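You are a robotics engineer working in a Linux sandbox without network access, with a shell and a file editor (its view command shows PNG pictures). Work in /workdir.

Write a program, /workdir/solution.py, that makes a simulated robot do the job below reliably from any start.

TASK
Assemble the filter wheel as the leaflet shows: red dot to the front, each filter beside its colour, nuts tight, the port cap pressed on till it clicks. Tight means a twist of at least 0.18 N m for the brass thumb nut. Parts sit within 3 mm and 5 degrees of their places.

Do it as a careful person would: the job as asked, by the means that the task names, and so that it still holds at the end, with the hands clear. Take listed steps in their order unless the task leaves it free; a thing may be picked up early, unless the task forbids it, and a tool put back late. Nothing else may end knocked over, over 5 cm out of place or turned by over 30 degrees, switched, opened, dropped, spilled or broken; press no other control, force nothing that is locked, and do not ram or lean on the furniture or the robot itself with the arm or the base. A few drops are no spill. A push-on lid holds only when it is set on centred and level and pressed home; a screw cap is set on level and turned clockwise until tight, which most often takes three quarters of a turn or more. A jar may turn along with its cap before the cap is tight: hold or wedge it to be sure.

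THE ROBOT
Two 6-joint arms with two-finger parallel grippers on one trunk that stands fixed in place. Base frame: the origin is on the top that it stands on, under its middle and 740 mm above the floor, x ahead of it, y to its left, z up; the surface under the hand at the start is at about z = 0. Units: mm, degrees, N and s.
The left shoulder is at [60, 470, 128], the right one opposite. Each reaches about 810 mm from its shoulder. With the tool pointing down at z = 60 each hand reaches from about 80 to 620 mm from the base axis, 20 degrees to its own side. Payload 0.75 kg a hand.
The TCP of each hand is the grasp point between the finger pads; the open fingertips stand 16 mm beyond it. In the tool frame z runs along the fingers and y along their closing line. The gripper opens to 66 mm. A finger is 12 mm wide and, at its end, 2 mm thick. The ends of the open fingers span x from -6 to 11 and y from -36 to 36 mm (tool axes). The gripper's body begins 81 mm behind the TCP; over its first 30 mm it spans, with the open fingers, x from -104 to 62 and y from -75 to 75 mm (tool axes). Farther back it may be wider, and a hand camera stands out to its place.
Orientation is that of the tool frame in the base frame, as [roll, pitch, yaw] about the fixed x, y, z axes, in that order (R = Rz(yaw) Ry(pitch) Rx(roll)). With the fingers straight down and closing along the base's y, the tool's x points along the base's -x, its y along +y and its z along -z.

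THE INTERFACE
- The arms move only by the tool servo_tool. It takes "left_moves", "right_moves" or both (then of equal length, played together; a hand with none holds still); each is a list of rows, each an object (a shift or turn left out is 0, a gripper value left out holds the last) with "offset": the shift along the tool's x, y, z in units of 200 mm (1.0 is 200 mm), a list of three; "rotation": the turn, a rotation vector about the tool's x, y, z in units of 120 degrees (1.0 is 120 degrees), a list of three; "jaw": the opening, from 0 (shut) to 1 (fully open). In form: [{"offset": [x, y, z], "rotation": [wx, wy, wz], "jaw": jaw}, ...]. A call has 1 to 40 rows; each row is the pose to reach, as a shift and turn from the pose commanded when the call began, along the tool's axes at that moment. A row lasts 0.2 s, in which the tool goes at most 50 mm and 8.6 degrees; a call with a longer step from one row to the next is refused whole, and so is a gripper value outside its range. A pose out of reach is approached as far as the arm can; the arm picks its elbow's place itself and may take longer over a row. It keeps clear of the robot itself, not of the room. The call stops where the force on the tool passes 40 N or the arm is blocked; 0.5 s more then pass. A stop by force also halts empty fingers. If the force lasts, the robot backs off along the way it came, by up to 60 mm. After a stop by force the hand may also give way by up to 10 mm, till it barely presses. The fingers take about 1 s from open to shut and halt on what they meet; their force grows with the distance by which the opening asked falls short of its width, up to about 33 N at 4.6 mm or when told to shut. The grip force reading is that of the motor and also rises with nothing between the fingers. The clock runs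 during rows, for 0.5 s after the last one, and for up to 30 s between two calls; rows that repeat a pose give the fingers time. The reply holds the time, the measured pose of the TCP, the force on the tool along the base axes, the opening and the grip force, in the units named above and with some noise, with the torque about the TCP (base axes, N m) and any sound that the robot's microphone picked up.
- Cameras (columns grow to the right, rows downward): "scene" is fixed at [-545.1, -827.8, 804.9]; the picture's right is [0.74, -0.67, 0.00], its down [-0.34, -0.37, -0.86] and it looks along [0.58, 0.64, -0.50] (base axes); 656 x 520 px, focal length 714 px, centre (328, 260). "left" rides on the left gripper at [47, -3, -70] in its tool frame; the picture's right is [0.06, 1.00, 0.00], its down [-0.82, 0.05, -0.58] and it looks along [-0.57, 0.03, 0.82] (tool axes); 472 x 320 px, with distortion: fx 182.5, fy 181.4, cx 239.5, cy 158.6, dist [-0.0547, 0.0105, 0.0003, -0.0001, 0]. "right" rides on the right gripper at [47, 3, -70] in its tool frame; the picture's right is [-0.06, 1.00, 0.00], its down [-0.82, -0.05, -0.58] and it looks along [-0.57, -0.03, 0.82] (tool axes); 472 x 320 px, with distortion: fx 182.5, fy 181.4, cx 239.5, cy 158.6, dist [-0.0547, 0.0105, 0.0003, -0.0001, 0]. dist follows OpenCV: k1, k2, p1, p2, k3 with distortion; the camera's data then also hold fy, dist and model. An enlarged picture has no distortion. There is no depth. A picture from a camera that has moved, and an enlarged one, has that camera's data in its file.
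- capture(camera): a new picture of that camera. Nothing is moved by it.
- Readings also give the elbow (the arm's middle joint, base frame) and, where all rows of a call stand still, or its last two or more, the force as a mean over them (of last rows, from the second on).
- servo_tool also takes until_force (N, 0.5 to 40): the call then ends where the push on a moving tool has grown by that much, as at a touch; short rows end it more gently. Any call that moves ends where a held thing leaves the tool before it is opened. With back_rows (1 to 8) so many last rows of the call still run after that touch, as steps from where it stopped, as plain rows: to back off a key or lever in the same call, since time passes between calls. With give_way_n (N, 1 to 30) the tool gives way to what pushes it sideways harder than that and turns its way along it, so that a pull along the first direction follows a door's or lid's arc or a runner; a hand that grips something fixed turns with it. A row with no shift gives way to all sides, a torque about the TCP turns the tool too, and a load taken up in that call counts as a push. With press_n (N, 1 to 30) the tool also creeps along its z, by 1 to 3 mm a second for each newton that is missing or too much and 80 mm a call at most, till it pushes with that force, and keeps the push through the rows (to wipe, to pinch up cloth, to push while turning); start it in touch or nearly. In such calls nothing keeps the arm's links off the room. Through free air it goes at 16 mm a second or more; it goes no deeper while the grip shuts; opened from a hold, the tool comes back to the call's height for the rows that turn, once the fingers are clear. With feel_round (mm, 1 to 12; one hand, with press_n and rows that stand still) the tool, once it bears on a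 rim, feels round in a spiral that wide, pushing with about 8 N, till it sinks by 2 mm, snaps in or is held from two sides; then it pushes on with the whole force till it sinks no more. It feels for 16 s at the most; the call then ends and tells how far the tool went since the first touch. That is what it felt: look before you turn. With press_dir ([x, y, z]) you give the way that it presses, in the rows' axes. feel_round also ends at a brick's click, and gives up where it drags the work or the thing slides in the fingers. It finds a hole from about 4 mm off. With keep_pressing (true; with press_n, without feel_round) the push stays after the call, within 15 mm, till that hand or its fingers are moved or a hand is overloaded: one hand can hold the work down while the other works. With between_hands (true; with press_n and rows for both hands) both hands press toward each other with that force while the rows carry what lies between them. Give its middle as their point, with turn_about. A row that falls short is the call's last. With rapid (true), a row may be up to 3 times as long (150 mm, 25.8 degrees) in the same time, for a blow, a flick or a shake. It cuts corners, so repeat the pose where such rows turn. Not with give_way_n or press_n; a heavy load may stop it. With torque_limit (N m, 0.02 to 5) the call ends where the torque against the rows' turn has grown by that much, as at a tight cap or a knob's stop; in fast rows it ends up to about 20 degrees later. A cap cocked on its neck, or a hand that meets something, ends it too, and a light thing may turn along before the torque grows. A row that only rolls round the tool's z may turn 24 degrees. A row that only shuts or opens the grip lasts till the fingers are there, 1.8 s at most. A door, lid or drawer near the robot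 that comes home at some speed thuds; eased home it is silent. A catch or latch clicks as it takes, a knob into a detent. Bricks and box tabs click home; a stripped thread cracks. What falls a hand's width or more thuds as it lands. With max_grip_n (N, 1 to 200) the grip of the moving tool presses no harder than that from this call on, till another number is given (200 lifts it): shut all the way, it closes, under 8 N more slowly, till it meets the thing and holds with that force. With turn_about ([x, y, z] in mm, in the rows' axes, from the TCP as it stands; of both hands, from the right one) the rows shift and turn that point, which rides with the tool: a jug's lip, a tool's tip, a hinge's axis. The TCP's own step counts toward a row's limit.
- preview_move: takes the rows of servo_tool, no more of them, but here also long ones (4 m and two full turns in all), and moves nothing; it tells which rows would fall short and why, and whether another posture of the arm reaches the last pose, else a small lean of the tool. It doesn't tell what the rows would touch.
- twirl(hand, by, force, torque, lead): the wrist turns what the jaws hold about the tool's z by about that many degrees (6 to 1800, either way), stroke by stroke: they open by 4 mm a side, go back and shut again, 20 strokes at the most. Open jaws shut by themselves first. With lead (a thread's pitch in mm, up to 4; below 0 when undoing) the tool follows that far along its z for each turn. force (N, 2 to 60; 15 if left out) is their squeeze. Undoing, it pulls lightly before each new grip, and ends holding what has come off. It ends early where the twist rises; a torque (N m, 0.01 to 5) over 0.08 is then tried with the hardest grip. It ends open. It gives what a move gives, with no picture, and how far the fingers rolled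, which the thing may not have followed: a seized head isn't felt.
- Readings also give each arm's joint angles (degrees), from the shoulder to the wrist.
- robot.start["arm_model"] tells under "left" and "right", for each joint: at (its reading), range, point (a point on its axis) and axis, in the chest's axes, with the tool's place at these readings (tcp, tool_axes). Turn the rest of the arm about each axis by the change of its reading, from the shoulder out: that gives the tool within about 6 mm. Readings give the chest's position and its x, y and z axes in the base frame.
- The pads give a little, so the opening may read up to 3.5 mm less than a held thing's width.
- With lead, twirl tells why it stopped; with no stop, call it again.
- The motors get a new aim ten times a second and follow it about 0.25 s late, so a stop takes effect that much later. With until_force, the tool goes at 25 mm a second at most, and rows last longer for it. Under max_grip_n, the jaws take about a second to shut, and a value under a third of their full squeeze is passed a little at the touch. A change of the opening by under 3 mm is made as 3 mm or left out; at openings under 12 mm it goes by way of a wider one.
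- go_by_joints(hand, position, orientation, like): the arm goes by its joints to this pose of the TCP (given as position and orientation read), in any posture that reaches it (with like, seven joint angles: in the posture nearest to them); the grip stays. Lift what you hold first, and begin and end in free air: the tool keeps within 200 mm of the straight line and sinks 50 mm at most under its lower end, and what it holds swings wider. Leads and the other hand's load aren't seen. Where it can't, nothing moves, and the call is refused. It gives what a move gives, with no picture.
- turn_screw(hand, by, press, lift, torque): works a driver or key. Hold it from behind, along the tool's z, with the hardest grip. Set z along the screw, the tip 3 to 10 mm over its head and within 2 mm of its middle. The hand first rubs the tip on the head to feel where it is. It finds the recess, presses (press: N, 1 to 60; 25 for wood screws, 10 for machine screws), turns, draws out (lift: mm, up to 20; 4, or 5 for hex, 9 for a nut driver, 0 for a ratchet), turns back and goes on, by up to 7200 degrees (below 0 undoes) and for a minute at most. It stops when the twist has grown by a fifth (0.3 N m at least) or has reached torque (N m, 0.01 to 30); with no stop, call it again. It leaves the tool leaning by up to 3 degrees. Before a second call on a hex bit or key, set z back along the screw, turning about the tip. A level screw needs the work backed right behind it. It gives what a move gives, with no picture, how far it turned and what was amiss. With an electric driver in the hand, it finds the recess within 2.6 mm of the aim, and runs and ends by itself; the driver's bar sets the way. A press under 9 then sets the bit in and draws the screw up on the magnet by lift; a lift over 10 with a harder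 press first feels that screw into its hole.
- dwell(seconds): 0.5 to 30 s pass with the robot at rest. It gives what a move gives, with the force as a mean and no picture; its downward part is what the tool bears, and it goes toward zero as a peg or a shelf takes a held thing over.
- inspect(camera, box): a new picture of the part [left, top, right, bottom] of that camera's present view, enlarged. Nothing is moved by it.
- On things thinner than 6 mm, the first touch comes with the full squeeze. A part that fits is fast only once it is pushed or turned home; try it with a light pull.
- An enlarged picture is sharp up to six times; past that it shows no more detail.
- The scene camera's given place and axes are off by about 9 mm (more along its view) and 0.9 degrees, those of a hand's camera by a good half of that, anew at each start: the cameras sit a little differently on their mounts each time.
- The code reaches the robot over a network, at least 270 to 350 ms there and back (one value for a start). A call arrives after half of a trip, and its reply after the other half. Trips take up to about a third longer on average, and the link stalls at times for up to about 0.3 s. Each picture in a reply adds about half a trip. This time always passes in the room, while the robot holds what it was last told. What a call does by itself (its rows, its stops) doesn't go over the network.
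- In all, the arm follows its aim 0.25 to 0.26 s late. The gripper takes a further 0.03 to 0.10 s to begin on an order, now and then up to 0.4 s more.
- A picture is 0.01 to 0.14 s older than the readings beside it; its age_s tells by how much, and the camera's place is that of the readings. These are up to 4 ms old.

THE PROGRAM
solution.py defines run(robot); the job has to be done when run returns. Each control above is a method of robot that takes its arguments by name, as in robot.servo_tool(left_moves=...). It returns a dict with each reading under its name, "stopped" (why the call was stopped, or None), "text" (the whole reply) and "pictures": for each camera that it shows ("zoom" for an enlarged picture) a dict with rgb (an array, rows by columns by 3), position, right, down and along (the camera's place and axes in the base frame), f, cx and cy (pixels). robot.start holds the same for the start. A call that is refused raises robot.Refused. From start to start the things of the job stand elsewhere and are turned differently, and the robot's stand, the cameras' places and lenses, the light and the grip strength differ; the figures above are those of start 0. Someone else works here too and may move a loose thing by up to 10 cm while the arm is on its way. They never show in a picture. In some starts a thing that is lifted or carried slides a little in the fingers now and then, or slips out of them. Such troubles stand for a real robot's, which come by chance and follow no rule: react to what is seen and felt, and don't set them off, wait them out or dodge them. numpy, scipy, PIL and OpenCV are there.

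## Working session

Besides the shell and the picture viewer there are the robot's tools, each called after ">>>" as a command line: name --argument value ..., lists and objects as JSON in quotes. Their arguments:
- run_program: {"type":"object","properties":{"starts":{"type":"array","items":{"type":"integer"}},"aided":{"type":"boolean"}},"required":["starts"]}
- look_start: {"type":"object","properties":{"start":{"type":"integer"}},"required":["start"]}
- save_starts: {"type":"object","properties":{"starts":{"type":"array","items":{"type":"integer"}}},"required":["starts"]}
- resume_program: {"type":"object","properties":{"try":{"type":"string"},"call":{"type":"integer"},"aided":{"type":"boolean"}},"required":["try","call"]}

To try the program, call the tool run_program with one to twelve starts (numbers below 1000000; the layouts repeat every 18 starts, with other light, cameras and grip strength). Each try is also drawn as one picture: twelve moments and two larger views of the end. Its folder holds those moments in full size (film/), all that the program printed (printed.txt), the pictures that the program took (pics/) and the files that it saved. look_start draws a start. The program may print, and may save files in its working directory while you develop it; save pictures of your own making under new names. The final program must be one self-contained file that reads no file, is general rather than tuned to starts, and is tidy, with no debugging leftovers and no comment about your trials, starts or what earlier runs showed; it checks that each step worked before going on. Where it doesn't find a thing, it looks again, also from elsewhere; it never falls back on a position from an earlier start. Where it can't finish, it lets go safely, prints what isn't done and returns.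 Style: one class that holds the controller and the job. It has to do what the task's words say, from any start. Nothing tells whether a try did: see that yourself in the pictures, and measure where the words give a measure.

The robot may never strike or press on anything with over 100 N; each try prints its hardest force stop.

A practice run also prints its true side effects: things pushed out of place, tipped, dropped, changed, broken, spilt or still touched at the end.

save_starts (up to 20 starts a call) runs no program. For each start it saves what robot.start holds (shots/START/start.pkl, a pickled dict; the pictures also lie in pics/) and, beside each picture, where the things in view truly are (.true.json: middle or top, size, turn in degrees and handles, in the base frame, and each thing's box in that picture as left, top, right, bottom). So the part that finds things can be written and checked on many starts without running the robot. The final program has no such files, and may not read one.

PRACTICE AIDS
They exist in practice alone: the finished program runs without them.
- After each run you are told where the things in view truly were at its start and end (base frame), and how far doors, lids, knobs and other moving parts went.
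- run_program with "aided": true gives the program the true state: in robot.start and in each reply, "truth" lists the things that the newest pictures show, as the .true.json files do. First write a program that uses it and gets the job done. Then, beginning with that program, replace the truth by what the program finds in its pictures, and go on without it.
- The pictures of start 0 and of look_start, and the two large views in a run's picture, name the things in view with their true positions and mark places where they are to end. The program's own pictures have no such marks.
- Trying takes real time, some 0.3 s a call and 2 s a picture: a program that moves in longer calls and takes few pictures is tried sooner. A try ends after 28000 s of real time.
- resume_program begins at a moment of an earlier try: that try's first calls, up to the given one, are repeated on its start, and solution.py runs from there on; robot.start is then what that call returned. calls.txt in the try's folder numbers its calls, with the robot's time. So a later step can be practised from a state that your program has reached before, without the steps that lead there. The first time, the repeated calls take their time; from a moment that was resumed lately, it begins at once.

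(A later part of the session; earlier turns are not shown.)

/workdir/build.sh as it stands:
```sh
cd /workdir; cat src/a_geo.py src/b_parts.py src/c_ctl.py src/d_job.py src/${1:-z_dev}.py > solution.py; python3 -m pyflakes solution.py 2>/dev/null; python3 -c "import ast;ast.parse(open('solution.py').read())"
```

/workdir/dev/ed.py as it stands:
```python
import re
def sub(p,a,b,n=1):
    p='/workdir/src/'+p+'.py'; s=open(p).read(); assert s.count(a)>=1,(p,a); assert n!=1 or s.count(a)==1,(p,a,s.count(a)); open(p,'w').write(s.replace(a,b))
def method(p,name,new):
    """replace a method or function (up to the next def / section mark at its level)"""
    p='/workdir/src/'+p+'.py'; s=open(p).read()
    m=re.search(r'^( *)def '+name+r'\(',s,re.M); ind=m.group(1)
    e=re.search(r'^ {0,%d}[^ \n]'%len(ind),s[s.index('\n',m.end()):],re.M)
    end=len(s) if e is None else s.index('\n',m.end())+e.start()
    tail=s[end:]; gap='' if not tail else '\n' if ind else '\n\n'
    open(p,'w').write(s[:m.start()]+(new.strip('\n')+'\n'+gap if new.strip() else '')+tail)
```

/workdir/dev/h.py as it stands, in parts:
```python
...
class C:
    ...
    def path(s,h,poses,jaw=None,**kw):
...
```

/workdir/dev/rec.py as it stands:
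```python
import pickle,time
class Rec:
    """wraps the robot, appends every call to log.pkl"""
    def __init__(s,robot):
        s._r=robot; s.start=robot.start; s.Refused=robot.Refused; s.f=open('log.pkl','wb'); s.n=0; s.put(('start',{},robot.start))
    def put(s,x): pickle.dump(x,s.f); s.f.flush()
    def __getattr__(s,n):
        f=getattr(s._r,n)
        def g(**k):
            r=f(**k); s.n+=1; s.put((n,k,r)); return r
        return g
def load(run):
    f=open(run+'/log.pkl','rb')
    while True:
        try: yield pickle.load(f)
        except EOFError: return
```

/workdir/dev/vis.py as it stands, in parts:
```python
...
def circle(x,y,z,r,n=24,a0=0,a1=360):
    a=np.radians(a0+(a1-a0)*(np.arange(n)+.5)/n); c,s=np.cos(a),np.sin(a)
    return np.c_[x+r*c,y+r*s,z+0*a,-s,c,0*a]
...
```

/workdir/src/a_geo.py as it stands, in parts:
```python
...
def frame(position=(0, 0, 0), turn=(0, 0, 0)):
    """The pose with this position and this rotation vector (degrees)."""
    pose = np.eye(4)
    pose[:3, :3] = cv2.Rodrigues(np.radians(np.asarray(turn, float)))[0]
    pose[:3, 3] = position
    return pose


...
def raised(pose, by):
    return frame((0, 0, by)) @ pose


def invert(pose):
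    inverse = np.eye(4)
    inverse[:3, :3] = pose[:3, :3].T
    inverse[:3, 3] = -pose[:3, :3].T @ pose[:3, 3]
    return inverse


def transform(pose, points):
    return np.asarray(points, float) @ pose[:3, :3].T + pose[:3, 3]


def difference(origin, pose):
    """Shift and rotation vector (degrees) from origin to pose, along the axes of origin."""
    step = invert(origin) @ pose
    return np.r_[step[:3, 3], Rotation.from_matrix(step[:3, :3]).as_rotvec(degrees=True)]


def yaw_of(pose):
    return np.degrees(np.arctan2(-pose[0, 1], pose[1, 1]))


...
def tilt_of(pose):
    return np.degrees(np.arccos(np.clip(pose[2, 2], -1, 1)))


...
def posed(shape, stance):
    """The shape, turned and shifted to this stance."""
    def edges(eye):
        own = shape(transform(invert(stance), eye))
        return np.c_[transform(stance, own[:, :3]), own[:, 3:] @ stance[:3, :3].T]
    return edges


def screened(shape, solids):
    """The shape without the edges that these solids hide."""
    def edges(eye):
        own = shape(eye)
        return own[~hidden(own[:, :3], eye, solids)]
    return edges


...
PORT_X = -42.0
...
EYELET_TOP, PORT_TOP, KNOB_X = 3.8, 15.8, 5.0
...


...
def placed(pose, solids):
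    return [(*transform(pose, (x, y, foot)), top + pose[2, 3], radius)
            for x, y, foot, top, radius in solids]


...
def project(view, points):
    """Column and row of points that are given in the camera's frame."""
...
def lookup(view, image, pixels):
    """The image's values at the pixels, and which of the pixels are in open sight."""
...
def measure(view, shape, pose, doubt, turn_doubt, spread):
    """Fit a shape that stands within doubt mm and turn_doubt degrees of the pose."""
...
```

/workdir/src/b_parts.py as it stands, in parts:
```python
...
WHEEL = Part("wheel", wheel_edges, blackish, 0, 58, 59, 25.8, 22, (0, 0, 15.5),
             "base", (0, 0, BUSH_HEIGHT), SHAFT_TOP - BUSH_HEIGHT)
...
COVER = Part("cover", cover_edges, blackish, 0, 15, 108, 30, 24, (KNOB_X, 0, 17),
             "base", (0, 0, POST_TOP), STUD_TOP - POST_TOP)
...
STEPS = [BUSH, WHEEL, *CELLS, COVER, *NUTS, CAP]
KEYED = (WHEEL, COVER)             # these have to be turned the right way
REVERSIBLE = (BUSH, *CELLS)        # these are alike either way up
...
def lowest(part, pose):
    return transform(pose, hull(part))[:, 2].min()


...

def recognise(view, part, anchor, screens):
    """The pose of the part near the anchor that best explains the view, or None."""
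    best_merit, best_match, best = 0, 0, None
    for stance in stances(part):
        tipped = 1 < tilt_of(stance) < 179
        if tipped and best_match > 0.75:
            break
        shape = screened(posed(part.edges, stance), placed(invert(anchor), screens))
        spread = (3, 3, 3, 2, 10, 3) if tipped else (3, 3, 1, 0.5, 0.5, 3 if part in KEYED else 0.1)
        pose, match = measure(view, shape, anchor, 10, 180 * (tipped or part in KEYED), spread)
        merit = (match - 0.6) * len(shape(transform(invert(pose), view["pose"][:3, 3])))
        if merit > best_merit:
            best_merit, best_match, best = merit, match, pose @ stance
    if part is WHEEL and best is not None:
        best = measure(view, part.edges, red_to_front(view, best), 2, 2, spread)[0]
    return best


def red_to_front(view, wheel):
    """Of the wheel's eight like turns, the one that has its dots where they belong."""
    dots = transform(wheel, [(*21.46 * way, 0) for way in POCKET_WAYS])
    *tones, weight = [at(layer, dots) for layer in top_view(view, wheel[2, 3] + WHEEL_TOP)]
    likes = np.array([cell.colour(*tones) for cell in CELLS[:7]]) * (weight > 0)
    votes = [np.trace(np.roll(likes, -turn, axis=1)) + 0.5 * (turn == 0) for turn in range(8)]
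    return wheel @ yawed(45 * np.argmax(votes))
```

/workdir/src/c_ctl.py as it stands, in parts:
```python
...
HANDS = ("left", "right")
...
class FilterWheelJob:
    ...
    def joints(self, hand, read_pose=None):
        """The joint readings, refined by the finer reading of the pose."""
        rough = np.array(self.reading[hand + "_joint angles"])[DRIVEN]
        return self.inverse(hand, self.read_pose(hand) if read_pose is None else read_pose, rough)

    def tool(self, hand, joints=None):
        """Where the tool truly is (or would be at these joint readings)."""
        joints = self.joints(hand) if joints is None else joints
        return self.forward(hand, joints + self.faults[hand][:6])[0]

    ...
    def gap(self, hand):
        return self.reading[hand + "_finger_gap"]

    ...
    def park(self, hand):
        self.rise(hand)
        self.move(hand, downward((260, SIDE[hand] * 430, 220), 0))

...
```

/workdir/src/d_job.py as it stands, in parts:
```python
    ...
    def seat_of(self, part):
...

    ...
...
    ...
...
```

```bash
        origin = self.tool(hand, start)[:3, 3]
        swing = [self.tool(hand, joints) for joints in np.linspace(start, end, 9)]
        turn = 8 * max(np.linalg.norm(difference(*pair)[3:]) for pair in zip(swing, swing[1:]))
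        count = int(max(np.linalg.norm(pose[:3, 3] - origin) / stride, turn / 6)) + 1
        path = []
        for share in np.arange(1, count) / count:
            joints = start + share * (end - start) + self.faults[hand][:6]
            between = self.forward(hand, joints)[0]
            between[:3, 3] = origin + share * (pose[:3, 3] - origin)
            between = self.within_reach(hand, between)
            path.append(self.inverse(hand, between, joints) - self.faults[hand][:6])
        self.follow(hand, path + [end], **options)

    def rise(self, hand):
        """Go straight up to the travel height, at first slowly."""
        pose = self.tool(hand)
        if pose[2, 3] < TRAVEL - 30:
            self.move(hand, raised(pose, 20), 8)
        if pose[2, 3] < TRAVEL - 5:
            self.move(hand, raised(pose, TRAVEL - pose[2, 3]))

    def travel(self, hand, pose, **options):
        """Go to the pose by way of the travel height, with the other arm out of the way."""
        for other in HANDS:
            if other != hand and SIDE[other] * self.tool(other)[1, 3] < 400:
                self.park(other)
        self.hand = hand
        self.rise(hand)
        self.move(hand, raised(pose, max(TRAVEL - pose[2, 3], 0)), **options)
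        if pose[2, 3] < TRAVEL:
            self.move(hand, pose, 20)

    def park(self, hand):
        self.rise(hand)
        self.move(hand, downward((260, SIDE[hand] * 430, 220), 0))

    def arrive(self, hand, pose, slack=(1.5, 2.5, 1.6)):
        """Come down onto the pose, and anew if the joints stick too far from it."""
        for _ in range(4):
            self.move(hand, raised(pose, 12), 15)
            self.move(hand, pose, 5)
            if slack[2] < self.above(hand, pose) < 6:
                nudge = self.above(hand, pose) * self.dip(hand, self.joints(hand))
                self.servo(hand, [self.aim[hand] + nudge] * 2)
            miss = abs(difference(pose, self.tool(hand))[:3])
            if (miss < slack).all():
                return
        if miss.max() > 4:
            raise RuntimeError(f"the {hand} hand does not get down to {pose[:3, 3].round()}")

    def line_up(self, hand, pose, slack, turn_slack):
        """From just above, line the tool up so that the shoulder alone can lower it to the pose.

        The joints stick and slip by a millimetre or so, and land more exactly from a dying swing.
        The wrist makes up for what the arm has missed.
        """
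        goal = self.posture(hand, pose)
        hover = goal - HOVER * self.dip(hand, goal)
        slope = self.forward(hand, goal)[1]
        slope = slope - np.outer(slope[:, 1], slope[2] / slope[2, 1])
        level = [0, 1, 5]
        for attempt in range(8):
            if attempt == 0 or self.above(hand, pose) < 3.5:
                self.follow(hand, np.linspace(self.joints(hand), hover, 5)[1:])
            joints = self.joints(hand)
            step = (goal - joints) * (1, 0, 1, 1, 1, 1)
            miss = slope @ step
            excess = np.hypot(*miss[:2]) / slack, *abs(miss[3:5]), abs(miss[5]) / turn_slack
            if max(excess) < 1 + attempt / 10:
                break
            step[:3] *= abs(step[:3]) * np.linalg.norm(slope[:2, :3], axis=0) > 1.5
            step[3:] = np.linalg.solve(slope[level, 3:], (miss - slope[:, :3] @ step[:3])[level])
            step[3:] *= abs(step[3:]) > (slack / 6, slack / 6, turn_slack / 2)
            swings = np.outer([(1 - row / 12) * (-1) ** (row // 2) for row in range(13)], SHAKE)
            self.servo(hand, joints + step + LAG + swings * (step != 0))
            believed = self.aim[hand]
            self.learn_aim(hand, share=0.5)
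            self.aim[hand] = np.where(step != 0, self.aim[hand], believed)

    # ------------------------------------------------------------ seeing

    def look(self, hand, around=None):
        """A view by the hand's camera; enlarged so as just to hold the points around, if given."""
        window = None if around is None else self.window(hand, around)
        reply = (self.robot.capture(camera=hand) if window is None
                 else self.robot.inspect(camera=hand, box=window))
        view = dict(next(iter(reply["pictures"].values())), hand=hand)
        view["pixels"] = view["rgb"].astype(np.float32)
        view["joints"] = self.joints(hand, camera_pose(view) @ invert(self.mount[hand]))
        view["pose"] = self.camera_at(hand, view["joints"])
        blind = np.zeros(view["rgb"].shape[:2], np.uint8)
        for corners in finger_corners(self.gap(hand)):
            paint(view, blind, transform(invert(self.true_mount(hand)), corners))
        margin = int(5 + view["f"] / 100)
        view["blind"] = cv2.dilate(blind, np.ones((margin, margin))) > 0
        return view

    def camera_at(self, hand, joints=None):
        return self.tool(hand, joints) @ self.true_mount(hand)

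    def window(self, hand, points):
        """The part of the camera's view that holds the points, or None if that is most of it."""
        picture = self.robot.start["pictures"][hand]
        size = np.array(picture["rgb"].shape[1::-1])
        pixels = project(picture, transform(invert(self.camera_at(hand)), points)).clip(0, size)
        share = max(((np.ptp(pixels, axis=0) + 10) / size).max(), 1 / 6)
        if share > 0.8:
            return None
        corner = (pixels.min(0) + pixels.max(0) - share * size) / 2
        corner = corner.clip(0, size * (1 - share))
        return [int(value) for value in (*corner, *corner + share * size)]

    # ------------------------------------------------------------ calibration

    def sight_fingers(self, hand):
        """Measure where the camera sits on the hand, by the open fingers in its picture."""
        mount, edges = self.true_mount(hand), finger_edges(self.gap(hand))
        view = self.look(hand)
        view.update(pose=mount, blind=np.zeros_like(view["blind"]))
        shifts = grid(span(12, 1.5), span(12, 1.5), span(24, 2)) @ mount[:3, :3].T
        tool = sweep(view, lambda eye: edges, np.eye(4), shifts)
        tool, match, information = fit(view, lambda eye: edges, tool, (5, 5, 5, 1, 1, 1))
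        if match > 0.8:
            self.sightings.append((hand, None, invert(mount) @ tool, weights(information)))
            self.faults[hand][6:] = difference(self.mount[hand], invert(tool) @ mount)
        return match > 0.8

    def sight_base(self, hand, doubt):
        """Measure the base from where the hand is, when it is known to within doubt mm."""
        view, spread = self.look(hand), (8, 8, 8, 3, 3, 3)
        base = sweep(view, base_edges, self.carriers["base"],
                     grid(span(doubt, 3), span(doubt, 3), [0]), grid([0], [0], span(doubt / 4, 3)))
        base = fit(view, base_edges, base, spread, (7, 5, 3, 2))[0]
        view = self.look(hand, box(base, 79, 40))
        base, match, information = fit(view, base_edges, base, spread, (3, 2, 2))
        if match > 0.65:
            seen = invert(view["pose"]) @ base
            self.sightings.append((hand, view["joints"], seen, weights(information)))
        return match > 0.65

    def adjust(self):
        """Find the joint offsets, camera mounts and base pose that explain all sightings."""
        usual = np.tile([3, 1, 1, 3, 3, 3, 4, 4, 7, 0.5, 0.5, 0.5], 2)
        base = self.carriers["base"]
        start = np.r_[(*self.faults.values(), base[:2, 3], yaw_of(base))]

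        def misses(values):
            self.faults = dict(zip(HANDS, values[:24].reshape(2, 12).copy()))
            self.carriers["base"] = pose = yawed(values[26], (*values[24:26], TABLE_TO_BASE))
            rows = [weight @ (difference(np.eye(4), self.true_mount(hand) @ seen) if joints is None
                              else difference(pose, self.camera_at(hand, joints) @ seen))
                    for hand, joints, seen, weight in self.sightings]
            return np.concatenate([*rows, values[:24] / usual, (values[24:] - start[24:]) / 50])

        misses(least_squares(misses, start, loss="soft_l1", ftol=1e-4).x)

    def calibrate(self, hand):
        """Look at the base from all round, from near and from far. True if it was made out."""
        home = self.outward(hand, self.carriers["base"][:3, 3])
        count = 0
        for turn, back, height, lean in ((0, 20, 190, 0), (70, 40, 130, 0), (140, 20, 140, 0),
                                         (0, 50, 130, 0), (-70, 40, 130, 0), (-140, 20, 140, 0),
                                         (-20, 140, 125, 0), (0, 220, 170, 10)):
            over = yawed(home + turn, (*self.carriers["base"][:2, 3], height))
            self.travel(hand, downward(transform(over, (-back, 0, 0)), home + turn, lean))
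            if self.sight_base(hand, (60, 30, 15)[min(count, 2)]):
                count += 1
                self.adjust()
        return count >= 4
E
cat > src/d_job.py <<'E'

    # ------------------------------------------------------------ the table

    def survey(self):
        """Look over the whole table with both hands, from other places than the time before."""
        views = []
        for hand in HANDS:
            for x, y, yaw in SURVEYS[self.surveys % len(SURVEYS)]:
                pose = downward((x, SIDE[hand] * y, 220), SIDE[hand] * yaw)
                self.travel(hand, pose, gap=FULL_GAP)
                views.append(self.look(hand))
        self.surveys += 1
        return views

    def chart(self, views):
        """Lay the views out on the map, and note where things stand on the table."""
        heights = self.floors() + 10
        self.layers = [top_view(dict(view, pose=self.camera_at(view["hand"], view["joints"])),
                                heights) for view in views]
        taken = share(self.layers, marked) > 0.55
        taken = cv2.morphologyEx(taken.astype(np.uint8), cv2.MORPH_OPEN, np.ones((2, 2)))
        self.clutter = MAP[::2, ::2][taken[::2, ::2] > 0]

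    def prepare(self):
        """Survey the table, find the base, and calibrate both arms against it."""
        self.sightings, self.carriers = [], {}
        for hand in HANDS:
            self.park(hand)
            for _ in range(4):
                if self.sight_fingers(hand):
                    break
                self.turn_aside(hand)
            else:
                raise RuntimeError(f"the {hand} camera does not make out its fingers")
        views = self.survey()
        self.chart(views)
        blue = share(self.layers, slate) * (MAP[..., 0] < 520)
        spots = peaks(cv2.blur(cv2.blur(blue, (75, 75)), (15, 15)), 0.2, 1000)
        if not spots:
            raise RuntimeError("the base is not in sight")
        self.carriers["base"] = frame((*spots[0], TABLE_TO_BASE))
        if not all(self.calibrate(hand) for hand in HANDS[::-1]):
            raise RuntimeError("the base is not made out")
        self.chart(views)
        self.spare_cover = self.find(COVER)
        return True

    def seat_of(self, part):
        return self.carriers[part.carrier] @ frame(part.seat)

    def assembly(self, without=None):
        """The solids of the base and of the parts that are on it, but for the one so named."""
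        solids = [] if without == "base" else placed(self.carriers["base"], BASE_SOLIDS)
        for part in self.fitted:
            if part.name != without:
                solids += placed(self.seat_of(part), solids_of(part))
        return solids

    def floors(self):
        """For each place on MAP, the height at which a loose part would lie there."""
        if not self.carriers:
            return np.zeros(MAP.shape[:2])
        base = self.carriers["base"]
        floors = TABLE_TO_BASE * (abs((MAP - base[:2, 3]) @ base[:2, :2]).max(-1) < 77)
        if COVER in self.fitted:
            floors[floors > 0] += NUT_SEAT
        elif WHEEL in self.fitted:
            floors[distances(base[:3, 3]) < WHEEL.radius] += BUSH_HEIGHT + WHEEL_TOP
        return floors

    def obstacles(self, spot, spared=0.0):
        """The solids near the spot, leaving out loose things within spared mm of it."""
        base = self.carriers["base"]
        solids = [*ROBOT_SOLIDS, *self.assembly(), *placed(base, plate(0) + LEAFLET_SOLIDS)]
        if COVER in self.fitted:
            solids += placed(self.carriers["cover"], plate(EYELET_TOP))
        if self.spare_cover is not None:
            solids += placed(self.spare_cover, plate(EYELET_TOP))
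        distance = np.linalg.norm(self.clutter - spot[:2], axis=1)
        loose = self.clutter[(distance > spared) & (distance < spared + 90)
                             & (abs(self.clutter - base[:2, 3]).max(1) > 95)]
        return np.array(solids + [(x, y, 0, 45, 2) for x, y in loose])

    def resemblance(self, part, layers):
        """For each place on MAP, how much what is there looks like the part, unless it is known."""
        scores, floors = likeness(layers, part.colour, part.hole, part.radius), self.floors()
        known = self.assembly()
        if self.spare_cover is not None and part is not COVER:
            known += placed(self.spare_cover, COVER_SOLIDS)
        seat = self.seat_of(part)[:2, 3]
        for *spot, _, top, radius in known:
            if radius < 20 and top > at(floors, spot) and np.linalg.norm(seat - spot) > 10:
                scores[distances(spot) < radius] = 0
        for *spot, _, _, radius in ROBOT_SOLIDS:
            scores[distances(spot) < radius + min(part.extent, 60) - 10] = 0
        return scores

    def candidates(self, part, layers):
        """Places that look like the part, the likeliest first."""
        scores = self.resemblance(part, layers)
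        ahead, aside = np.moveaxis(MAP - self.carriers["base"][:2, 3], -1, 0)
        scores[(ahead > 205) & ((abs(aside) < 200) | (aside > 370))] = 0      # the leaflets
        scores[abs(MAP[..., 1]) > 560] = 0
        scores *= 1 - 0.5 * ramp(aside, 260, 340)                             # another kit's parts
        doubtful = np.maximum(abs(ahead), abs(aside)) < 76 + min(part.extent, 60)
        for spot in self.doubted:
            doubtful |= distances(spot) < part.radius
        scores[doubtful] *= 0.4
        return peaks(scores, max(0.06, 0.3 * scores.max()), 1.5 * part.radius)

    def look_round(self, part, spot):
        """Places near the spot that look like the part, seen afresh from higher up."""
        hand = min(HANDS, key=lambda hand: np.linalg.norm(spot - self.shoulder[hand][:2]))
        yaw, layers = self.outward(hand, spot), []
        for turn, back in ((0, 110), (0, 20), (SIDE[hand] * 150, 30)):
            over = transform(yawed(yaw + turn, (*spot, 220)), (-back, 0, 0))
            self.travel(hand, downward((max(over[0], 170), *over[1:]), yaw + turn), gap=FULL_GAP)
            layers.append(top_view(self.look(hand), self.floors() + 10))
        return [other for other in self.candidates(part, layers)
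                if np.linalg.norm(other - spot) < 200]

    def places(self, part):
        """Where to look for the part: where it should be, then round about, then anywhere."""
        charted = self.candidates(part, self.layers)
        for spot in charted[:1] if self.left_at is None else [self.left_at[:2]]:
            yield spot
            yield from self.look_round(part, spot)[:3]
        yield from charted[1:2]
        for _ in range(3):
            self.chart(self.survey())
            yield from self.candidates(part, self.layers)[:4]

    def examine(self, hand, part, spot):
        """The pose of the part if it lies at this spot below the hand, else None."""
        floors = self.floors()
        for attempt in range(2):
            if attempt:
                self.turn_aside(hand)
            wide = top_view(self.look(hand), floors + part.grip[2])
            spots = peaks(self.resemblance(part, [wide]) * (distances(spot) < 25), 0.08, 100)
            if not spots:
                return None
            anchor = frame((*spots[0], at(floors, spots[0])))
            view = self.look(hand, box(anchor, part.extent + 12, 20))
            pose = recognise(view, part, anchor, self.assembly())
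            if pose is not None:
                return pose
        return None

    def find(self, part):
        """Find the part, and measure it from close by."""
        for spot in self.places(part):
            lying = frame((spot[0] - part.grip[0], spot[1], at(self.floors(), spot)))
            hand, grip = self.choose_grip(part, lying)
            if hand is not None:
                self.travel(hand, raised(grip, 62), gap=FULL_GAP)
                lying = self.examine(hand, part, spot)
                if lying is not None:
                    return lying
            self.doubted.append(spot)
        raise LookupError(f"the {part.name} is not to be found")

    # ------------------------------------------------------------ choosing

    def serves(self, hand, part):
        """Whether the hand, pointing straight down, reaches the part's seat."""
        spot = transform(self.seat_of(part), part.grip) + (0, 0, part.entry + 3)
        return self.can_reach(hand, pinch(spot, self.outward(hand, spot)))

    def choose_seating(self, hand, part, held):
        """The cost and the turn with which a part so held best goes on its seat, if it can."""
        best = DETOUR, None
        lean = abs(righting(held))
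        if lean > SEATING_LEAN or not self.serves(hand, part):
            return best
        solids, points = np.array(self.assembly()), hand_points(part.width + 2 * RELEASE)
        for turn in [0] if part in KEYED else range(0, 360, 10):
            pose = self.seat_of(part) @ yawed(turn) @ invert(held)
            if self.can_reach(hand, raised(pose, part.entry + 3)):
                cost = (self.strain(hand, pose) + 5 * crowding(transform(pose, points), solids, 4)
                        + 3 * (1 + held[0, 0]) * (part is COVER))
                if best[1] is None or cost < best[0]:
                    best = cost, turn
        return best

    def choose_grip(self, part, lying):
        """The hand and the pose that best take the part, if it can be, straight to its seat."""
        solids = self.obstacles(transform(lying, part.grip), part.extent + 10)
        points = hand_points(part.width + 2 * OPENING)
        options, onward = [], {}
        for hand, grip in product(HANDS, grips(part, lying)):
            if self.can_reach(hand, raised(grip, 12)):
                held = invert(grip) @ lying
                lean = abs(righting(held))
                if part in KEYED or (hand, round(lean)) not in onward:
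                    onward[hand, round(lean)] = self.choose_seating(hand, part, held)[0]
                cost = (self.strain(hand, grip) + crowding(transform(grip, points), solids, 10)
                        + min(onward[hand, round(lean)], DETOUR) + lean
                        + np.linalg.norm(self.wrist_offset(hand, grip)) / 300)
                options.append((cost + 10 * likes(grip, self.tried), hand, grip))
        for _ in range(min(len(options), 40)):
            options.sort(key=lambda option: option[0])
            _, hand, grip = options.pop(0)
            if self.allows(hand, grip):
                return hand, grip
            options = [(cost + 5 * likes(other, [grip]), *rest, other)
                       for cost, *rest, other in options]
        return None, None

    def free_spot(self):
        """The tool's pose that sets the held part down, as upright as can be, in a free place."""
        hand, part, held = self.hand, self.part, self.held
        lean = np.clip(righting(held), -MOST_LEAN, MOST_LEAN)
        shoulders = [self.shoulder[other] for other in HANDS if self.serves(other, part)]
        body = np.vstack([ring(0, 0, 0, radius)[:, :3]
                          for radius in np.linspace(0.3, 1, 4) * (part.extent + 8)])
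        points, here = hand_points(part.width + 2 * OPENING), self.tool(hand)[:3, 3]
        spots = grid(range(100, 460, 12), self.carriers["base"][1, 3] + span(264, 12), [0])
        best = np.inf, None
        for spot in sorted(spots, key=lambda spot: np.linalg.norm(spot - here)):
            way = np.linalg.norm(spot - here) / 300
            if way > best[0]:
                break
            if not any(250 < np.hypot(*(spot - shoulder)[:2]) < 555 for shoulder in shoulders):
                continue
            for turn in (0, 90, -90) if abs(lean) > SEATING_LEAN else (0,):
                pose = downward(spot, self.outward(hand, spot) + turn, lean)
                pose[:3, 3] += spot - transform(pose @ held, (0, 0, part.height / 2))
                pose = raised(pose, -min(lowest(part, pose @ held), fingertips(pose) - 1))
                if self.can_reach(hand, raised(pose, 25)):
                    taken = np.vstack([body + spot, transform(pose, points)])
                    cost = way + self.strain(hand, pose) + crowding(taken, self.obstacles(spot), 20)
                    best = min(best, (cost, pose), key=lambda option: option[0])
        if best[1] is None:
            raise RuntimeError("there is no place to set it down")
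        return best[1]

    # ------------------------------------------------------------ measuring

    def sight_held(self):
        """Measure where the part is in the hand; it may have slid or swung between the pads."""
        hand, part = self.hand, self.part
        view = self.look(hand, box(self.tool(hand) @ self.held, part.extent + 6, 18))
        view["pose"] = self.true_mount(hand)
        middle = frame(transform(self.held, part.grip))
        shape = posed(part.edges, invert(middle) @ self.held)
        spread, best = (2, 1.5, 2, 2, 3, 3 if part in KEYED else 0.1), 0.5
        stance = invert(middle) @ self.held
        for shifts, swing in ((grid(span(4, 0.7), span(2.8, 0.7), span(3, 1)), 0),
                              (grid(span(10, 1), span(1, 1), span(10, 1)), 36)):
            pose = sweep(view, shape, middle, shifts, grid([0], span(swing, 4), [0]), 2.5)
            pose, match, _ = fit(view, shape, pose, spread, (8, 5, 3, 3))
            if match > best:
                best, self.held = match, pose @ stance
            if match > 0.75:
                break

    def sight_carrier(self, name):
        """Measure the base, the wheel or the cover from where the hand is."""
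        hand, pose = self.hand, self.carriers[name]
        view = self.look(hand, box(pose, 70, 30))
        if self.held is not None and self.part is not COVER:
            load = transform(invert(self.true_mount(hand)) @ self.held, hull(self.part, 1))
            view["blind"] = paint(view, view["blind"].astype(np.uint8), load) > 0
        edges = {"base": base_edges, "wheel": wheel_edges, "cover": cover_edges}[name]
        shape = screened(edges, placed(invert(pose), self.assembly(without=name)))
        spread, best = (1, 1, 1, 0.3, 0.3, 1), 0.5
        for doubt in (0, 4):
            found = sweep(view, shape, pose, grid(span(doubt, 1), span(doubt, 1), [0]),
                          grid([0], [0], span(22 if name == "wheel" else 0, 1)))
            found, match, _ = fit(view, shape, found, spread)
            if match > best:
                best, self.carriers[name] = match, levelled(found)
            if match > 0.7:
                break
        if name == "wheel":
            self.carriers[name] = red_to_front(view, self.carriers[name])
        return best > 0.5

    def sight_seated(self):
        """The pose of the part as it lies on or over its seat, or None if it is not seen there."""
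        hand, part = self.hand, self.part
        seat = self.seat_of(part)
        view = self.look(hand, box(seat, part.extent + 8, part.entry + part.height))
        shape = screened(part.edges, placed(invert(seat), self.assembly()))
        spread, best = (2, 2, 3, 4, 4, 3 if part in KEYED else 0.1), (0.55, None)
        for heights in ([0], [part.rest], np.arange(0, part.entry + 2, 1.5)):
            pose = sweep(view, shape, seat, grid(span(2, 0.5), span(2, 0.5), heights),
                         grid([0], [0], span(22 if part is WHEEL else 0, 1)), 2.5)
            pose, match, _ = fit(view, shape, pose, spread, (8, 5, 3, 3))
            best = max(best, (match, pose), key=lambda option: option[0])
        return best[1]

    def inspect_seat(self, rest, slack=1.0):
        """Look if the part lies level, at most rest mm over its seat. Gives that and its pose."""
        hand, part, seen = self.hand, self.part, None
        over = transform(self.seat_of(part), part.grip) + (0, 0, 47 + part.rest)
        self.move(hand, pinch(over, yaw_of(self.tool(hand))), gap=FULL_GAP)
        for attempt in range(2):
            if attempt:
                self.turn_aside(hand)
                self.sight_carrier(part.carrier)
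            pose = self.sight_seated()
            if pose is not None:
                seen, miss = pose, pose[:3, 3] - self.seat_of(part)[:3, 3]
                excess = np.hypot(*miss[:2]) / 2.2, (miss[2] - rest) / 1.6, tilt_of(pose) / 3.5
                if max(excess) < slack:
                    return True, pose
        return False, seen

    # ------------------------------------------------------------ handling

    def holding(self):
        return self.gap(self.hand) > 6

    def pick(self, lying):
        """Take the part up from where it lies."""
        part = self.part
        hand, grip = self.choose_grip(part, lying)
        self.left_at = transform(lying, part.grip)
        if hand is None:
            raise RuntimeError("neither hand can take it")
        self.tried.append(grip)
        if np.linalg.norm(difference(self.tool(hand), grip)[[0, 1, 3, 4, 5]]) > 35:
            self.travel(hand, raised(grip, 62))
        self.move(hand, raised(grip, 45), gap=part.width + 2 * OPENING)
        self.arrive(hand, grip)
        self.set_gap(hand, 0)
        if not -4.5 < self.gap(hand) - part.width < 1.5:
            raise RuntimeError("the fingers have not got it")
        self.held = invert(self.tool(hand)) @ lying
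        self.held[1, 3] -= transform(self.held, part.grip)[1]
        self.clicked = False
        self.doubted.append(lying[:2, 3])
        away = np.linalg.norm(self.clutter - lying[:2, 3], axis=1) > part.extent + 10
        self.clutter = self.clutter[away]
        self.rise(hand)

    def let_go(self):
        """Take the load off the arm, open the fingers a little and go up."""
        hand = self.hand
        if self.held is not None:
            self.left_at = transform(self.tool(hand) @ self.held, self.part.grip)
            self.held = None
        self.relax(hand)
        self.set_gap(hand, self.gap(hand) + 2 * RELEASE + 1.5)
        self.move(hand, raised(self.tool(hand), 22), 6)

    def set_down(self):
        """Set the held part down where it can be taken better."""
        hand = self.hand
        self.rise(hand)
        self.sight_held()
        pose = self.free_spot()
        self.travel(hand, raised(pose, 45))
        self.move(hand, raised(pose, 12), 15)
        self.move(hand, raised(pose, -2.5), 4, free=False)
        self.let_go()

    def lower(self, goal):
        """Lower the lined-up part gently till it goes no further. True if it has gone in."""
        hand, part = self.hand, self.part
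        joints, height = self.joints(hand), part.entry - 2.5
        drops = np.linspace(0, self.above(hand, goal) - height, 5)[1:]
        self.follow(hand, joints + np.outer(drops, self.dip(hand, joints)), free=False)
        shift = self.joints(hand) - self.posture(hand, raised(goal, self.above(hand, goal)))
        while (self.above(hand, goal) > part.rest + 0.3 and height > part.rest - 4
               and self.above(hand, goal) < height + 7
               and self.reading[hand + "_ft_force"][2] < BINDING):
            height -= min(5, max(height - part.rest + 1.5, 2.5))
            start = min(self.above(hand, goal), height + 5)
            self.follow(hand, [self.posture(hand, raised(goal, between)) + shift
                               for between in np.linspace(start, height, 3)[1:]], free=False)
        return self.above(hand, goal) < (part.entry + part.rest) / 2 + 0.8

    def insert(self, turn):
        """Set the held part on its seat, with this turn, and let it go."""
        hand, part = self.hand, self.part
        for _ in range(3):
            self.travel(hand, raised(self.seat_of(part) @ yawed(turn) @ invert(self.held),
                                     part.entry + 35))
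            self.sight_held()
            self.sight_carrier(part.carrier)
            if abs(righting(self.held)) > SEATING_LEAN + 4:
                raise RuntimeError("it has swung round in the fingers")
            goal = self.seat_of(part) @ yawed(turn) @ invert(self.held)
            self.move(hand, raised(goal, part.entry + 2 * HOVER), 10)
            self.line_up(hand, raised(goal, part.entry), 0.55, 0.25 if part is COVER else 1.0)
            if self.lower(goal):
                self.let_go()
                return
            self.relax(hand)
        raise RuntimeError("it does not go on its seat")

    def press(self, pose, forces):
        """Press the part down with the fingertips, harder and harder unless it clicks."""
        hand, part = self.hand, self.part
        over = transform(pose, (0, 0, part.height)) + (0, 0, 9)
        over = pinch(over, yaw_of(self.tool(hand)), aside=3.4)
        self.move(hand, raised(over, 25), gap=min(part.width - 7, 19))
        self.arrive(hand, over, (1.2, 1.2, 3))
        for force in forces:
            self.servo(hand, [self.aim[hand]] * 8, press_n=force)
            if self.clicked:
                break
        self.move(hand, raised(over, 20), 8)

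    def screw(self, pose):
        """Turn the nut down stroke by stroke, and on till the pads slip on it. True if tight."""
        hand, part = self.hand, self.part
        spot = np.array([*pose[:2, 3], self.seat_of(part)[2, 3] + 9.5])
        start = pinch(spot, self.outward(hand, spot) + STROKE / 2, aside=1.0)

        def take_hold():
            self.set_gap(hand, part.width + 10)
            back = self.joints(hand)[5] - self.posture(hand, start)[5]
            self.roll(hand, SIDE[hand] * back, 22)
            if (abs(difference(start, self.tool(hand))[:3]) > (1.4, 1.6, 1.8)).any():
                self.arrive(hand, start, (1.2, 1.4, 1.6))
                self.relax(hand)
            self.set_gap(hand, 0)
            if not -4.5 < self.gap(hand) - part.width < 1.5:
                raise RuntimeError("the fingers have not got it")

        self.move(hand, raised(start, 35), gap=part.width + 10)
        twist = 0
        for _ in range(14):
            take_hold()
            self.roll(hand, STROKE, 10, torque_limit=0.12)
            if self.reading["stopped"]:
                for _ in range(2):
                    take_hold()
                    twist = max([self.roll(hand, 9, 3) for _ in range(4)])
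                if twist > TIGHT:
                    break
        self.let_go()
        return twist > TIGHT

    # ------------------------------------------------------------ the job

    def settle(self):
        """See that the part sits on its seat, and make it fast. False if it does not."""
        part = self.part
        sits, pose = self.inspect_seat(part.rest)
        if pose is not None and not sits:
            self.press(pose, [6])
            sits, pose = self.inspect_seat(part.rest, 1.35)
        if sits and part in NUTS:
            sits = self.screw(pose) and self.inspect_seat(0, 1.35)[0]
        if sits and part is CAP:
            self.press(pose, [12, 20, 28])
            sits = self.clicked and self.inspect_seat(0, 1.35)[0]
        if sits and part in KEYED:
            self.carriers[part.name] = levelled(pose)
        return sits

    def install(self):
        """Take the part in work one step on its way. True once it is fitted."""
        part = self.part
        if self.left_at is not None and np.hypot(*(self.left_at - self.seat_of(part)[:3, 3])[:2]) < 20:
            if self.serves(self.hand, part) and self.settle():
                return True
        self.pick(self.find(part))
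        turn = self.choose_seating(self.hand, part, self.held)[1]
        if turn is None:
            self.set_down()
        else:
            self.insert(turn)
        return False

    def align_wheel(self):
        """Turn the wheel by its hub toward the front. True once the red dot is there."""
        wheel = self.carriers["wheel"]
        hand, grip = self.choose_grip(WHEEL, wheel)
        if hand is None:
            raise RuntimeError("neither hand can take the hub")
        self.travel(hand, raised(grip, 55), gap=FULL_GAP)
        if not (self.sight_carrier("base") and self.sight_carrier("wheel")):
            self.tried.append(grip)
            raise RuntimeError("the wheel is not made out")
        error = wrap(yaw_of(self.carriers["wheel"]) - yaw_of(self.carriers["base"]))
        if abs(error) < 1.2:
            return True
        grip[:3, 3] += self.carriers["wheel"][:3, 3] - wheel[:3, 3]
        self.move(hand, raised(grip, 25), gap=WHEEL.width + 8)
        self.arrive(hand, grip, (1.2, 1.2, 1.6))
        self.relax(hand)
        self.set_gap(hand, 0)
        self.roll(hand, np.clip(error, -25, 25), 2)
        self.let_go()
        return False

    def back_off(self):
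        """Get the hand at work empty and clear."""
        if self.held is not None and self.holding():
            self.set_down()
        else:
            self.let_go()

    def persist(self, step, name, tries):
        """Repeat the step till it is done, backing off after each trouble."""
        troubled, self.tried = False, []
        for _ in range(tries):
            try:
                if troubled:
                    self.back_off()
                    troubled = False
                if step():
                    return
            except (RuntimeError, self.robot.Refused) as trouble:
                print(f"{name}: {trouble}")
                troubled = True
        raise LookupError(f"{name} does not succeed")

    def assemble(self):
        self.persist(self.prepare, "finding the base", 3)
        for part in STEPS:
            if part is COVER:
                self.persist(self.align_wheel, "turning the wheel", 12)
                self.spare_cover = None
            self.part, self.left_at = part, None
            self.persist(self.install, f"fitting the {part.name}", 14)
            self.fitted.append(part)

    def run(self):
        try:
            self.assemble()
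            print("The filter wheel is assembled.")
        except LookupError as trouble:
            missing = ", ".join(part.name for part in STEPS if part not in self.fitted)
            print(f"Stopping: {trouble}. Not done: {missing}.")
        for step in (self.back_off, *(partial(self.park, hand) for hand in HANDS)):
            try:
                step()
            except (RuntimeError, self.robot.Refused) as trouble:
                print(f"standing clear: {trouble}")
E
python3 - <<'E'
import sys; sys.path.insert(0,'dev')
from ed import *
sub('a_geo','from collections import namedtuple\n','from collections import namedtuple\nfrom functools import partial\nfrom itertools import product\n')
sub('a_geo','''SHAFT_SOLID = (0, 0, 0, SHAFT_TOP - 1.4, 5.9)
''','''BASE_SOLIDS = [*POST_SOLIDS, (0, 0, 0, SHAFT_TOP - 1.4, 5.9)]
LEAFLET_SOLIDS = [(210 + 0.73 * z, y, -TABLE_TO_BASE, z - TABLE_TO_BASE, 15)
                  for z, y, _ in grid(range(0, 240, 20), span(210, 21), [0])]
''')
sub('a_geo','[*POST_SOLIDS, SHAFT_SOLID], marks','BASE_SOLIDS, marks')
sub('a_geo','''def placed(pose, solids):''','''def fingertips(pose):
    """The height of the fingers' lowest corner."""
    return transform(pose, FINGER_CORNERS[:4])[:, 2].min()


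def righting(held):
    """The lean of the tool at which a part that is so held stands upright."""
    return np.degrees(np.arctan2(-held[0, 2], -held[2, 2]))


def likes(pose, others):
    """How many of the other poses are much the same as this one."""
    return sum(np.linalg.norm(difference(pose, other)) < 25 for other in others)


def plate(top):
    """Solids that fill the square of the base or the cover, up to this height."""
    return [(x, y, -TABLE_TO_BASE, top, 12) for x, y, _ in grid(span(68, 17), span(68, 17), [0])]


def placed(pose, solids):''')
sub('a_geo','''def annulus(inner, outer):''','''def marked(hue, saturation, bright):
    return (saturation > 0.25) | (abs(bright - 0.92) > 0.32)


def share(layers, colour):
    """For each place on MAP, the share of the top views in which it has the colour."""
    votes = sum(weight * colour(*tones) for *tones, weight in layers)
    return votes / (sum(layer[3] for layer in layers) + 0.01)


def annulus(inner, outer):''')
sub('b_parts','''def stances(part):''','''def solids_of(part):
    plain = [(0, 0, 0, part.height, part.extent)]
    return WHEEL_SOLIDS if part is WHEEL else COVER_SOLIDS if part is COVER else plain


def grips(part, lying):
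    """The poses in which the tool may pinch the part, across its axis, as it lies."""
    tilt = tilt_of(lying)
    spot = transform(lying, part.grip if tilt < 35 else (0, 0, part.height / 2))
    if 8 < tilt < 172:
        ways = product(yaw_toward(lying[:3, 2]) + np.array([0, 180]), span(MOST_LEAN, 5))
    else:
        ways = product(range(0, 360, 15), (0, 7, 14, -14) if tilt < 90 else (-MOST_LEAN, MOST_LEAN))
    poses = [pinch(spot, yaw, lean) for yaw, lean in ways]
    return [raised(pose, max(lowest(part, lying) + 2.7 - fingertips(pose), 0)) for pose in poses]


def stances(part):''')
sub('b_parts','''REVERSIBLE = (BUSH, *CELLS)        # these are alike either way up
''','''REVERSIBLE = (BUSH, *CELLS)        # these are alike either way up
MOST_LEAN = 40.0                   # at which the hand still clears the table
''')
method('b_parts','stances','''
def stances(part):
    """The ways in which the part may lie about the place where its colour is seen."""
    tilts = {WHEEL: (0, 12), COVER: (0, 10, 22)}.get(part, (0, 90, 25, 50))
    if part in (*NUTS, CAP):
        tilts = (0, 180, 90, 25, 50, 130, 155)
    poses = []
    for tilt in tilts:
        for x in (KNOB_X, PORT_X) if part is COVER else (0,):
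            for turn in range(0, 360, 45) if tilt and part in KEYED else (0,):
                pose = frame(turn=(0, tilt, 0)) @ yawed(turn) @ frame((-x, 0, -part.height / 2))
                poses.append(raised(pose, -lowest(part, pose)))
    return poses
''')
E
```

```text
(no output)
```

```bash
cd /workdir && python3 - <<'E'
import sys; sys.path.insert(0,'dev')
from ed import *
method('b_parts','stances','''
def stances(part):
    """The ways in which the part may lie about the place where its colour is seen.

    Gives those in which it lies flat, and those in which it lies on its side or leans on something.
    """
    if part in KEYED:
        middles = (KNOB_X, PORT_X) if part is COVER else (0,)
        return [[frame((-x, 0, height)) for x in middles] for height in (0, 12)]
    groups = ((0,), (90, 25, 50)) if part in REVERSIBLE else ((0, 180), (90, 25, 50, 130, 155))
    groups = [[frame(turn=(0, tilt, 0)) @ frame((0, 0, -part.height / 2)) for tilt in tilts]
              for tilts in groups]
    return [[raised(pose, -lowest(part, pose)) for pose in poses] for poses in groups]
''')
method('b_parts','recognise','''
def recognise(view, part, anchor, screens):
    """The pose of the part near the anchor that best explains the view, or None."""
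    keyed, (flat, tipped) = part in KEYED, stances(part)
    level = (3, 3, 6 if anchor[2, 3] else 1, 0.5, 0.5, 3 if keyed else 0.1)
    loose = (3, 3, 8, 8, 8, 3) if keyed else (3, 3, 3, 2, 10, 3)
    best_merit, best_match, best = 0, 0, None
    for poses, spread, turn, least in ((flat, level, 180 * keyed, 0.6), (tipped, loose, 180, 0.73)):
        for stance in poses if best_match < 0.75 else ():
            shape = screened(posed(part.edges, stance), placed(invert(anchor), screens))
            pose, match = measure(view, shape, anchor, 10, turn, spread)
            merit = (match - least) * len(shape(transform(invert(pose), view["pose"][:3, 3])))
            if merit > best_merit:
                best_merit, best_match, best = merit, match, pose @ stance
    return red_to_front(view, best) if part is WHEEL and best is not None else best
''')
sub('d_job','''        shape = posed(part.edges, invert(middle) @ self.held)
        spread, best = (2, 1.5, 2, 2, 3, 3 if part in KEYED else 0.1), 0.5
        stance = invert(middle) @ self.held
''','''        stance = invert(middle) @ self.held
        shape = posed(part.edges, stance)
        spread, best = (2, 1.5, 2, 2, 3, 3 if part in KEYED else 0.1), 0.5
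''')
E
cat > src/z_dev.py <<'E'


import os, sys, pickle, time, traceback, functools; sys.path.insert(0, '/workdir/dev')
from rec import Rec, load
LOG = open('dbg.txt', 'w'); J = None; RESUME = None; C = FilterWheelJob
def dbg(*a):
    np.set_printoptions(precision=2, suppress=True, linewidth=200)
    print(f"[{J.robot.n} t{J.reading['clock']:.0f}]", *[f"{x:.2f}" if isinstance(x, (float, np.floating)) else x for x in a], file=LOG, flush=True)
_print = print
def print(*a, **k):
    _print(*a, **k)
    if 'file' not in k: dbg('PRINT', *a, J.hand, J.tool(J.hand)[:3, 3], J.gap(J.hand))
def news(r): return ' | '.join(l[:70] for l in r['text'].split('\n') if not l.startswith(('left', 'right', 'clock', 'chest')))
def P(p): return None if p is None else np.r_[p[:3, 3], yaw_of(p), tilt_of(p)].round(1)
_fit = fit; FITS = open('fits.pkl', 'wb'); MATCHES = []
def fit(view, shape, pose, spread, *a, **k):
    out = _fit(view, shape, pose, spread, *a, **k)
    fr = sys._getframe(1); fr = fr.f_back if fr.f_code.co_name == 'measure' else fr; who = fr.f_code.co_name
    MATCHES.append(round(float(out[1]), 2))
    if who not in ('sight_base', 'sight_fingers'):
        if len(MATCHES) == 1:
            loc = fr.f_locals
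            pickle.dump((J.robot.n, who, getattr(loc.get('part'), 'name', loc.get('name')), {k: v for k, v in view.items() if k != 'pixels'}, pose, out[:2], {k: v for k, v in loc.items() if isinstance(v, np.ndarray) and v.shape == (4, 4) or k == 'screens'}), FITS); FITS.flush()
        if MATCHES[-1] >= max(MATCHES):
            seen = invert(view['pose']) @ out[0]; im = view['rgb'][..., ::-1].copy(); px = project(view, transform(seen, shape(invert(seen)[:3, 3])[:, :3]))
            for p, c in zip(px, lookup(view, view['blind'], px)[1]):
                if c: cv2.circle(im, tuple(int(v) for v in p.round()), 1, (0, 255, 0), -1)
            cv2.imwrite(f'fit_{J.robot.n}_{who}.png', im)
    return out
def hook(name, after, before=None):
    f = getattr(C, name)
    def g(s, *a, **k):
        b = before(s, *a, **k) if before else None
        out = f(s, *a, **k); after(s, out, b, *a, **k); return out
    setattr(C, name, g)
def F(s): return np.array(s.reading[s.hand + '_ft_force'])
hook('look', lambda s, o, b, *a: MATCHES.clear())
hook('examine', lambda s, o, b, h, p, spot: dbg('examine', p.name, h, spot, MATCHES, P(o)))
hook('look_round', lambda s, o, b, p, spot: dbg('round', spot, o))
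hook('survey', lambda s, o, b: dbg('survey'))
hook('calibrate', lambda s, o, b, h: dbg('calib', h, o, len(s.sightings), P(s.carriers['base']), s.faults[h]))
hook('arrive', lambda s, o, b, h, p, *a: dbg('arrive', s.robot.n - b, difference(p, s.tool(h))[:3]), lambda s, *a: s.robot.n)
hook('pick', lambda s, o, b, l: dbg('picked', s.hand, P(s.tried[-1]), s.gap(s.hand), 'grip', s.reading[s.hand + '_gripper_force']))
hook('sight_held', lambda s, o, b: dbg('held', MATCHES, s.held[:3, 3] - b[:3, 3], 'lean', righting(b), righting(s.held), s.held[:3, 3]), lambda s: s.held)
hook('sight_carrier', lambda s, o, b, n: dbg('carrier', n, MATCHES, difference(b, s.carriers[n])[[0, 1, 2, 5]], yaw_of(s.carriers[n])), lambda s, n: s.carriers[n])
hook('sight_seated', lambda s, o, b: dbg('check', MATCHES, None if o is None else difference(s.seat_of(s.part), o)))
hook('line_up', lambda s, o, b, h, p, *a: dbg('line', s.robot.n - b, difference(p, s.tool(h))), lambda s, *a: s.robot.n)
hook('lower', lambda s, o, b, g: dbg('lower', o, s.robot.n - b, difference(g, s.tool(s.hand)), F(s), news(s.reading)), lambda s, *a: s.robot.n)
hook('free_spot', lambda s, o, b: dbg('free', P(o)))
hook('choose_grip', lambda s, o, b, *a: s.robot.n - b != 1 and dbg('previews', s.robot.n - b, o[0], P(o[1])), lambda s, *a: s.robot.n)
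hook('roll', lambda s, o, b, h, a, st, **k: st < 15 and dbg('roll', round(a), round(abs(s.joints(h)[5] - b)), o, s.gap(h), s.tool(h)[:3, 3], news(s.reading)), lambda s, h, *a, **k: s.joints(h)[5])
hook('command', lambda s, o, b, h, r, a, **k: ('press_n' in k or 'heard' in s.reading['text'] or 'out of reach' in s.reading['text']) and dbg('cmd', k, s.tool(h)[:3, 3], F(s), news(s.reading)))
def snap(s, step, name, tries):
    d = {k: v for k, v in s.__dict__.items() if k not in ('robot', 'reading', 'fitted', 'part')}
    d['fitted'] = [p.name for p in s.fitted]; d['layers'] = [[np.float16(x) for x in l] for l in d['layers']] if s.layers is not None and not s.fitted else None
    pickle.dump(d, open(f'state_{s.robot.n}.pkl', 'wb')); dbg('==== ' + name)
hook('persist', lambda *a: None, snap)
def resume(robot):
    global J
    import glob
    folder, call = RESUME; J = C.__new__(C); J.__dict__.update(pickle.load(open(f'{folder}/state_{call}.pkl', 'rb')))
    root = [f for f in sorted(glob.glob('/workdir/runs/*_' + folder.split('_')[-1])) if f <= folder and 'finding' in open(f + '/dbg.txt').readline()][-1]
    first = sorted(glob.glob(root + '/state_*.pkl'), key=lambda f: int(f.split('_')[-1][:-4]))[1]
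    J.layers = [[np.float32(x) for x in l] for l in pickle.load(open(first, 'rb'))['layers']]
    J.fitted = [p for p in STEPS if p.name in J.fitted]; J.robot = Rec(robot); J.robot.n = call; J.part = STEPS[len(J.fitted)]
    J.robot.start = next(load(root))[2]
    for n, (_, _, r) in enumerate(load(folder), 0 if folder == root else int(open(folder + '/dbg.txt').readline()[1:].split()[0])):
        if 'left_position' in r: J.reading = r
        if n == call: break
def do(parts):
    for part in parts:
        if part is COVER:
            if WHEEL in J.fitted: J.persist(J.align_wheel, "turning the wheel", 12)
            J.spare_cover = None
        J.part, J.left_at = part, None
        J.persist(J.install, f"fitting the {part.name}", 14); J.fitted.append(part)
EXPERIMENT = None
def run(robot):
    global J
    try:
        if RESUME: resume(robot)
        else: J = C(Rec(robot))
        if EXPERIMENT: EXPERIMENT()
        elif RESUME: do(STEPS[len(J.fitted):]); [J.park(h) for h in HANDS]
        else: J.run()
    except Exception:
        dbg(traceback.format_exc()); _print(traceback.format_exc()[-300:])
    _print(len(J.fitted), 'cpu', round(time.process_time()))
E
sh build.sh; awk 'length>100' src/[a-d]*.py
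```

```text
        if self.left_at is not None and np.hypot(*(self.left_at - self.seat_of(part)[:3, 3])[:2]) < 20:
```

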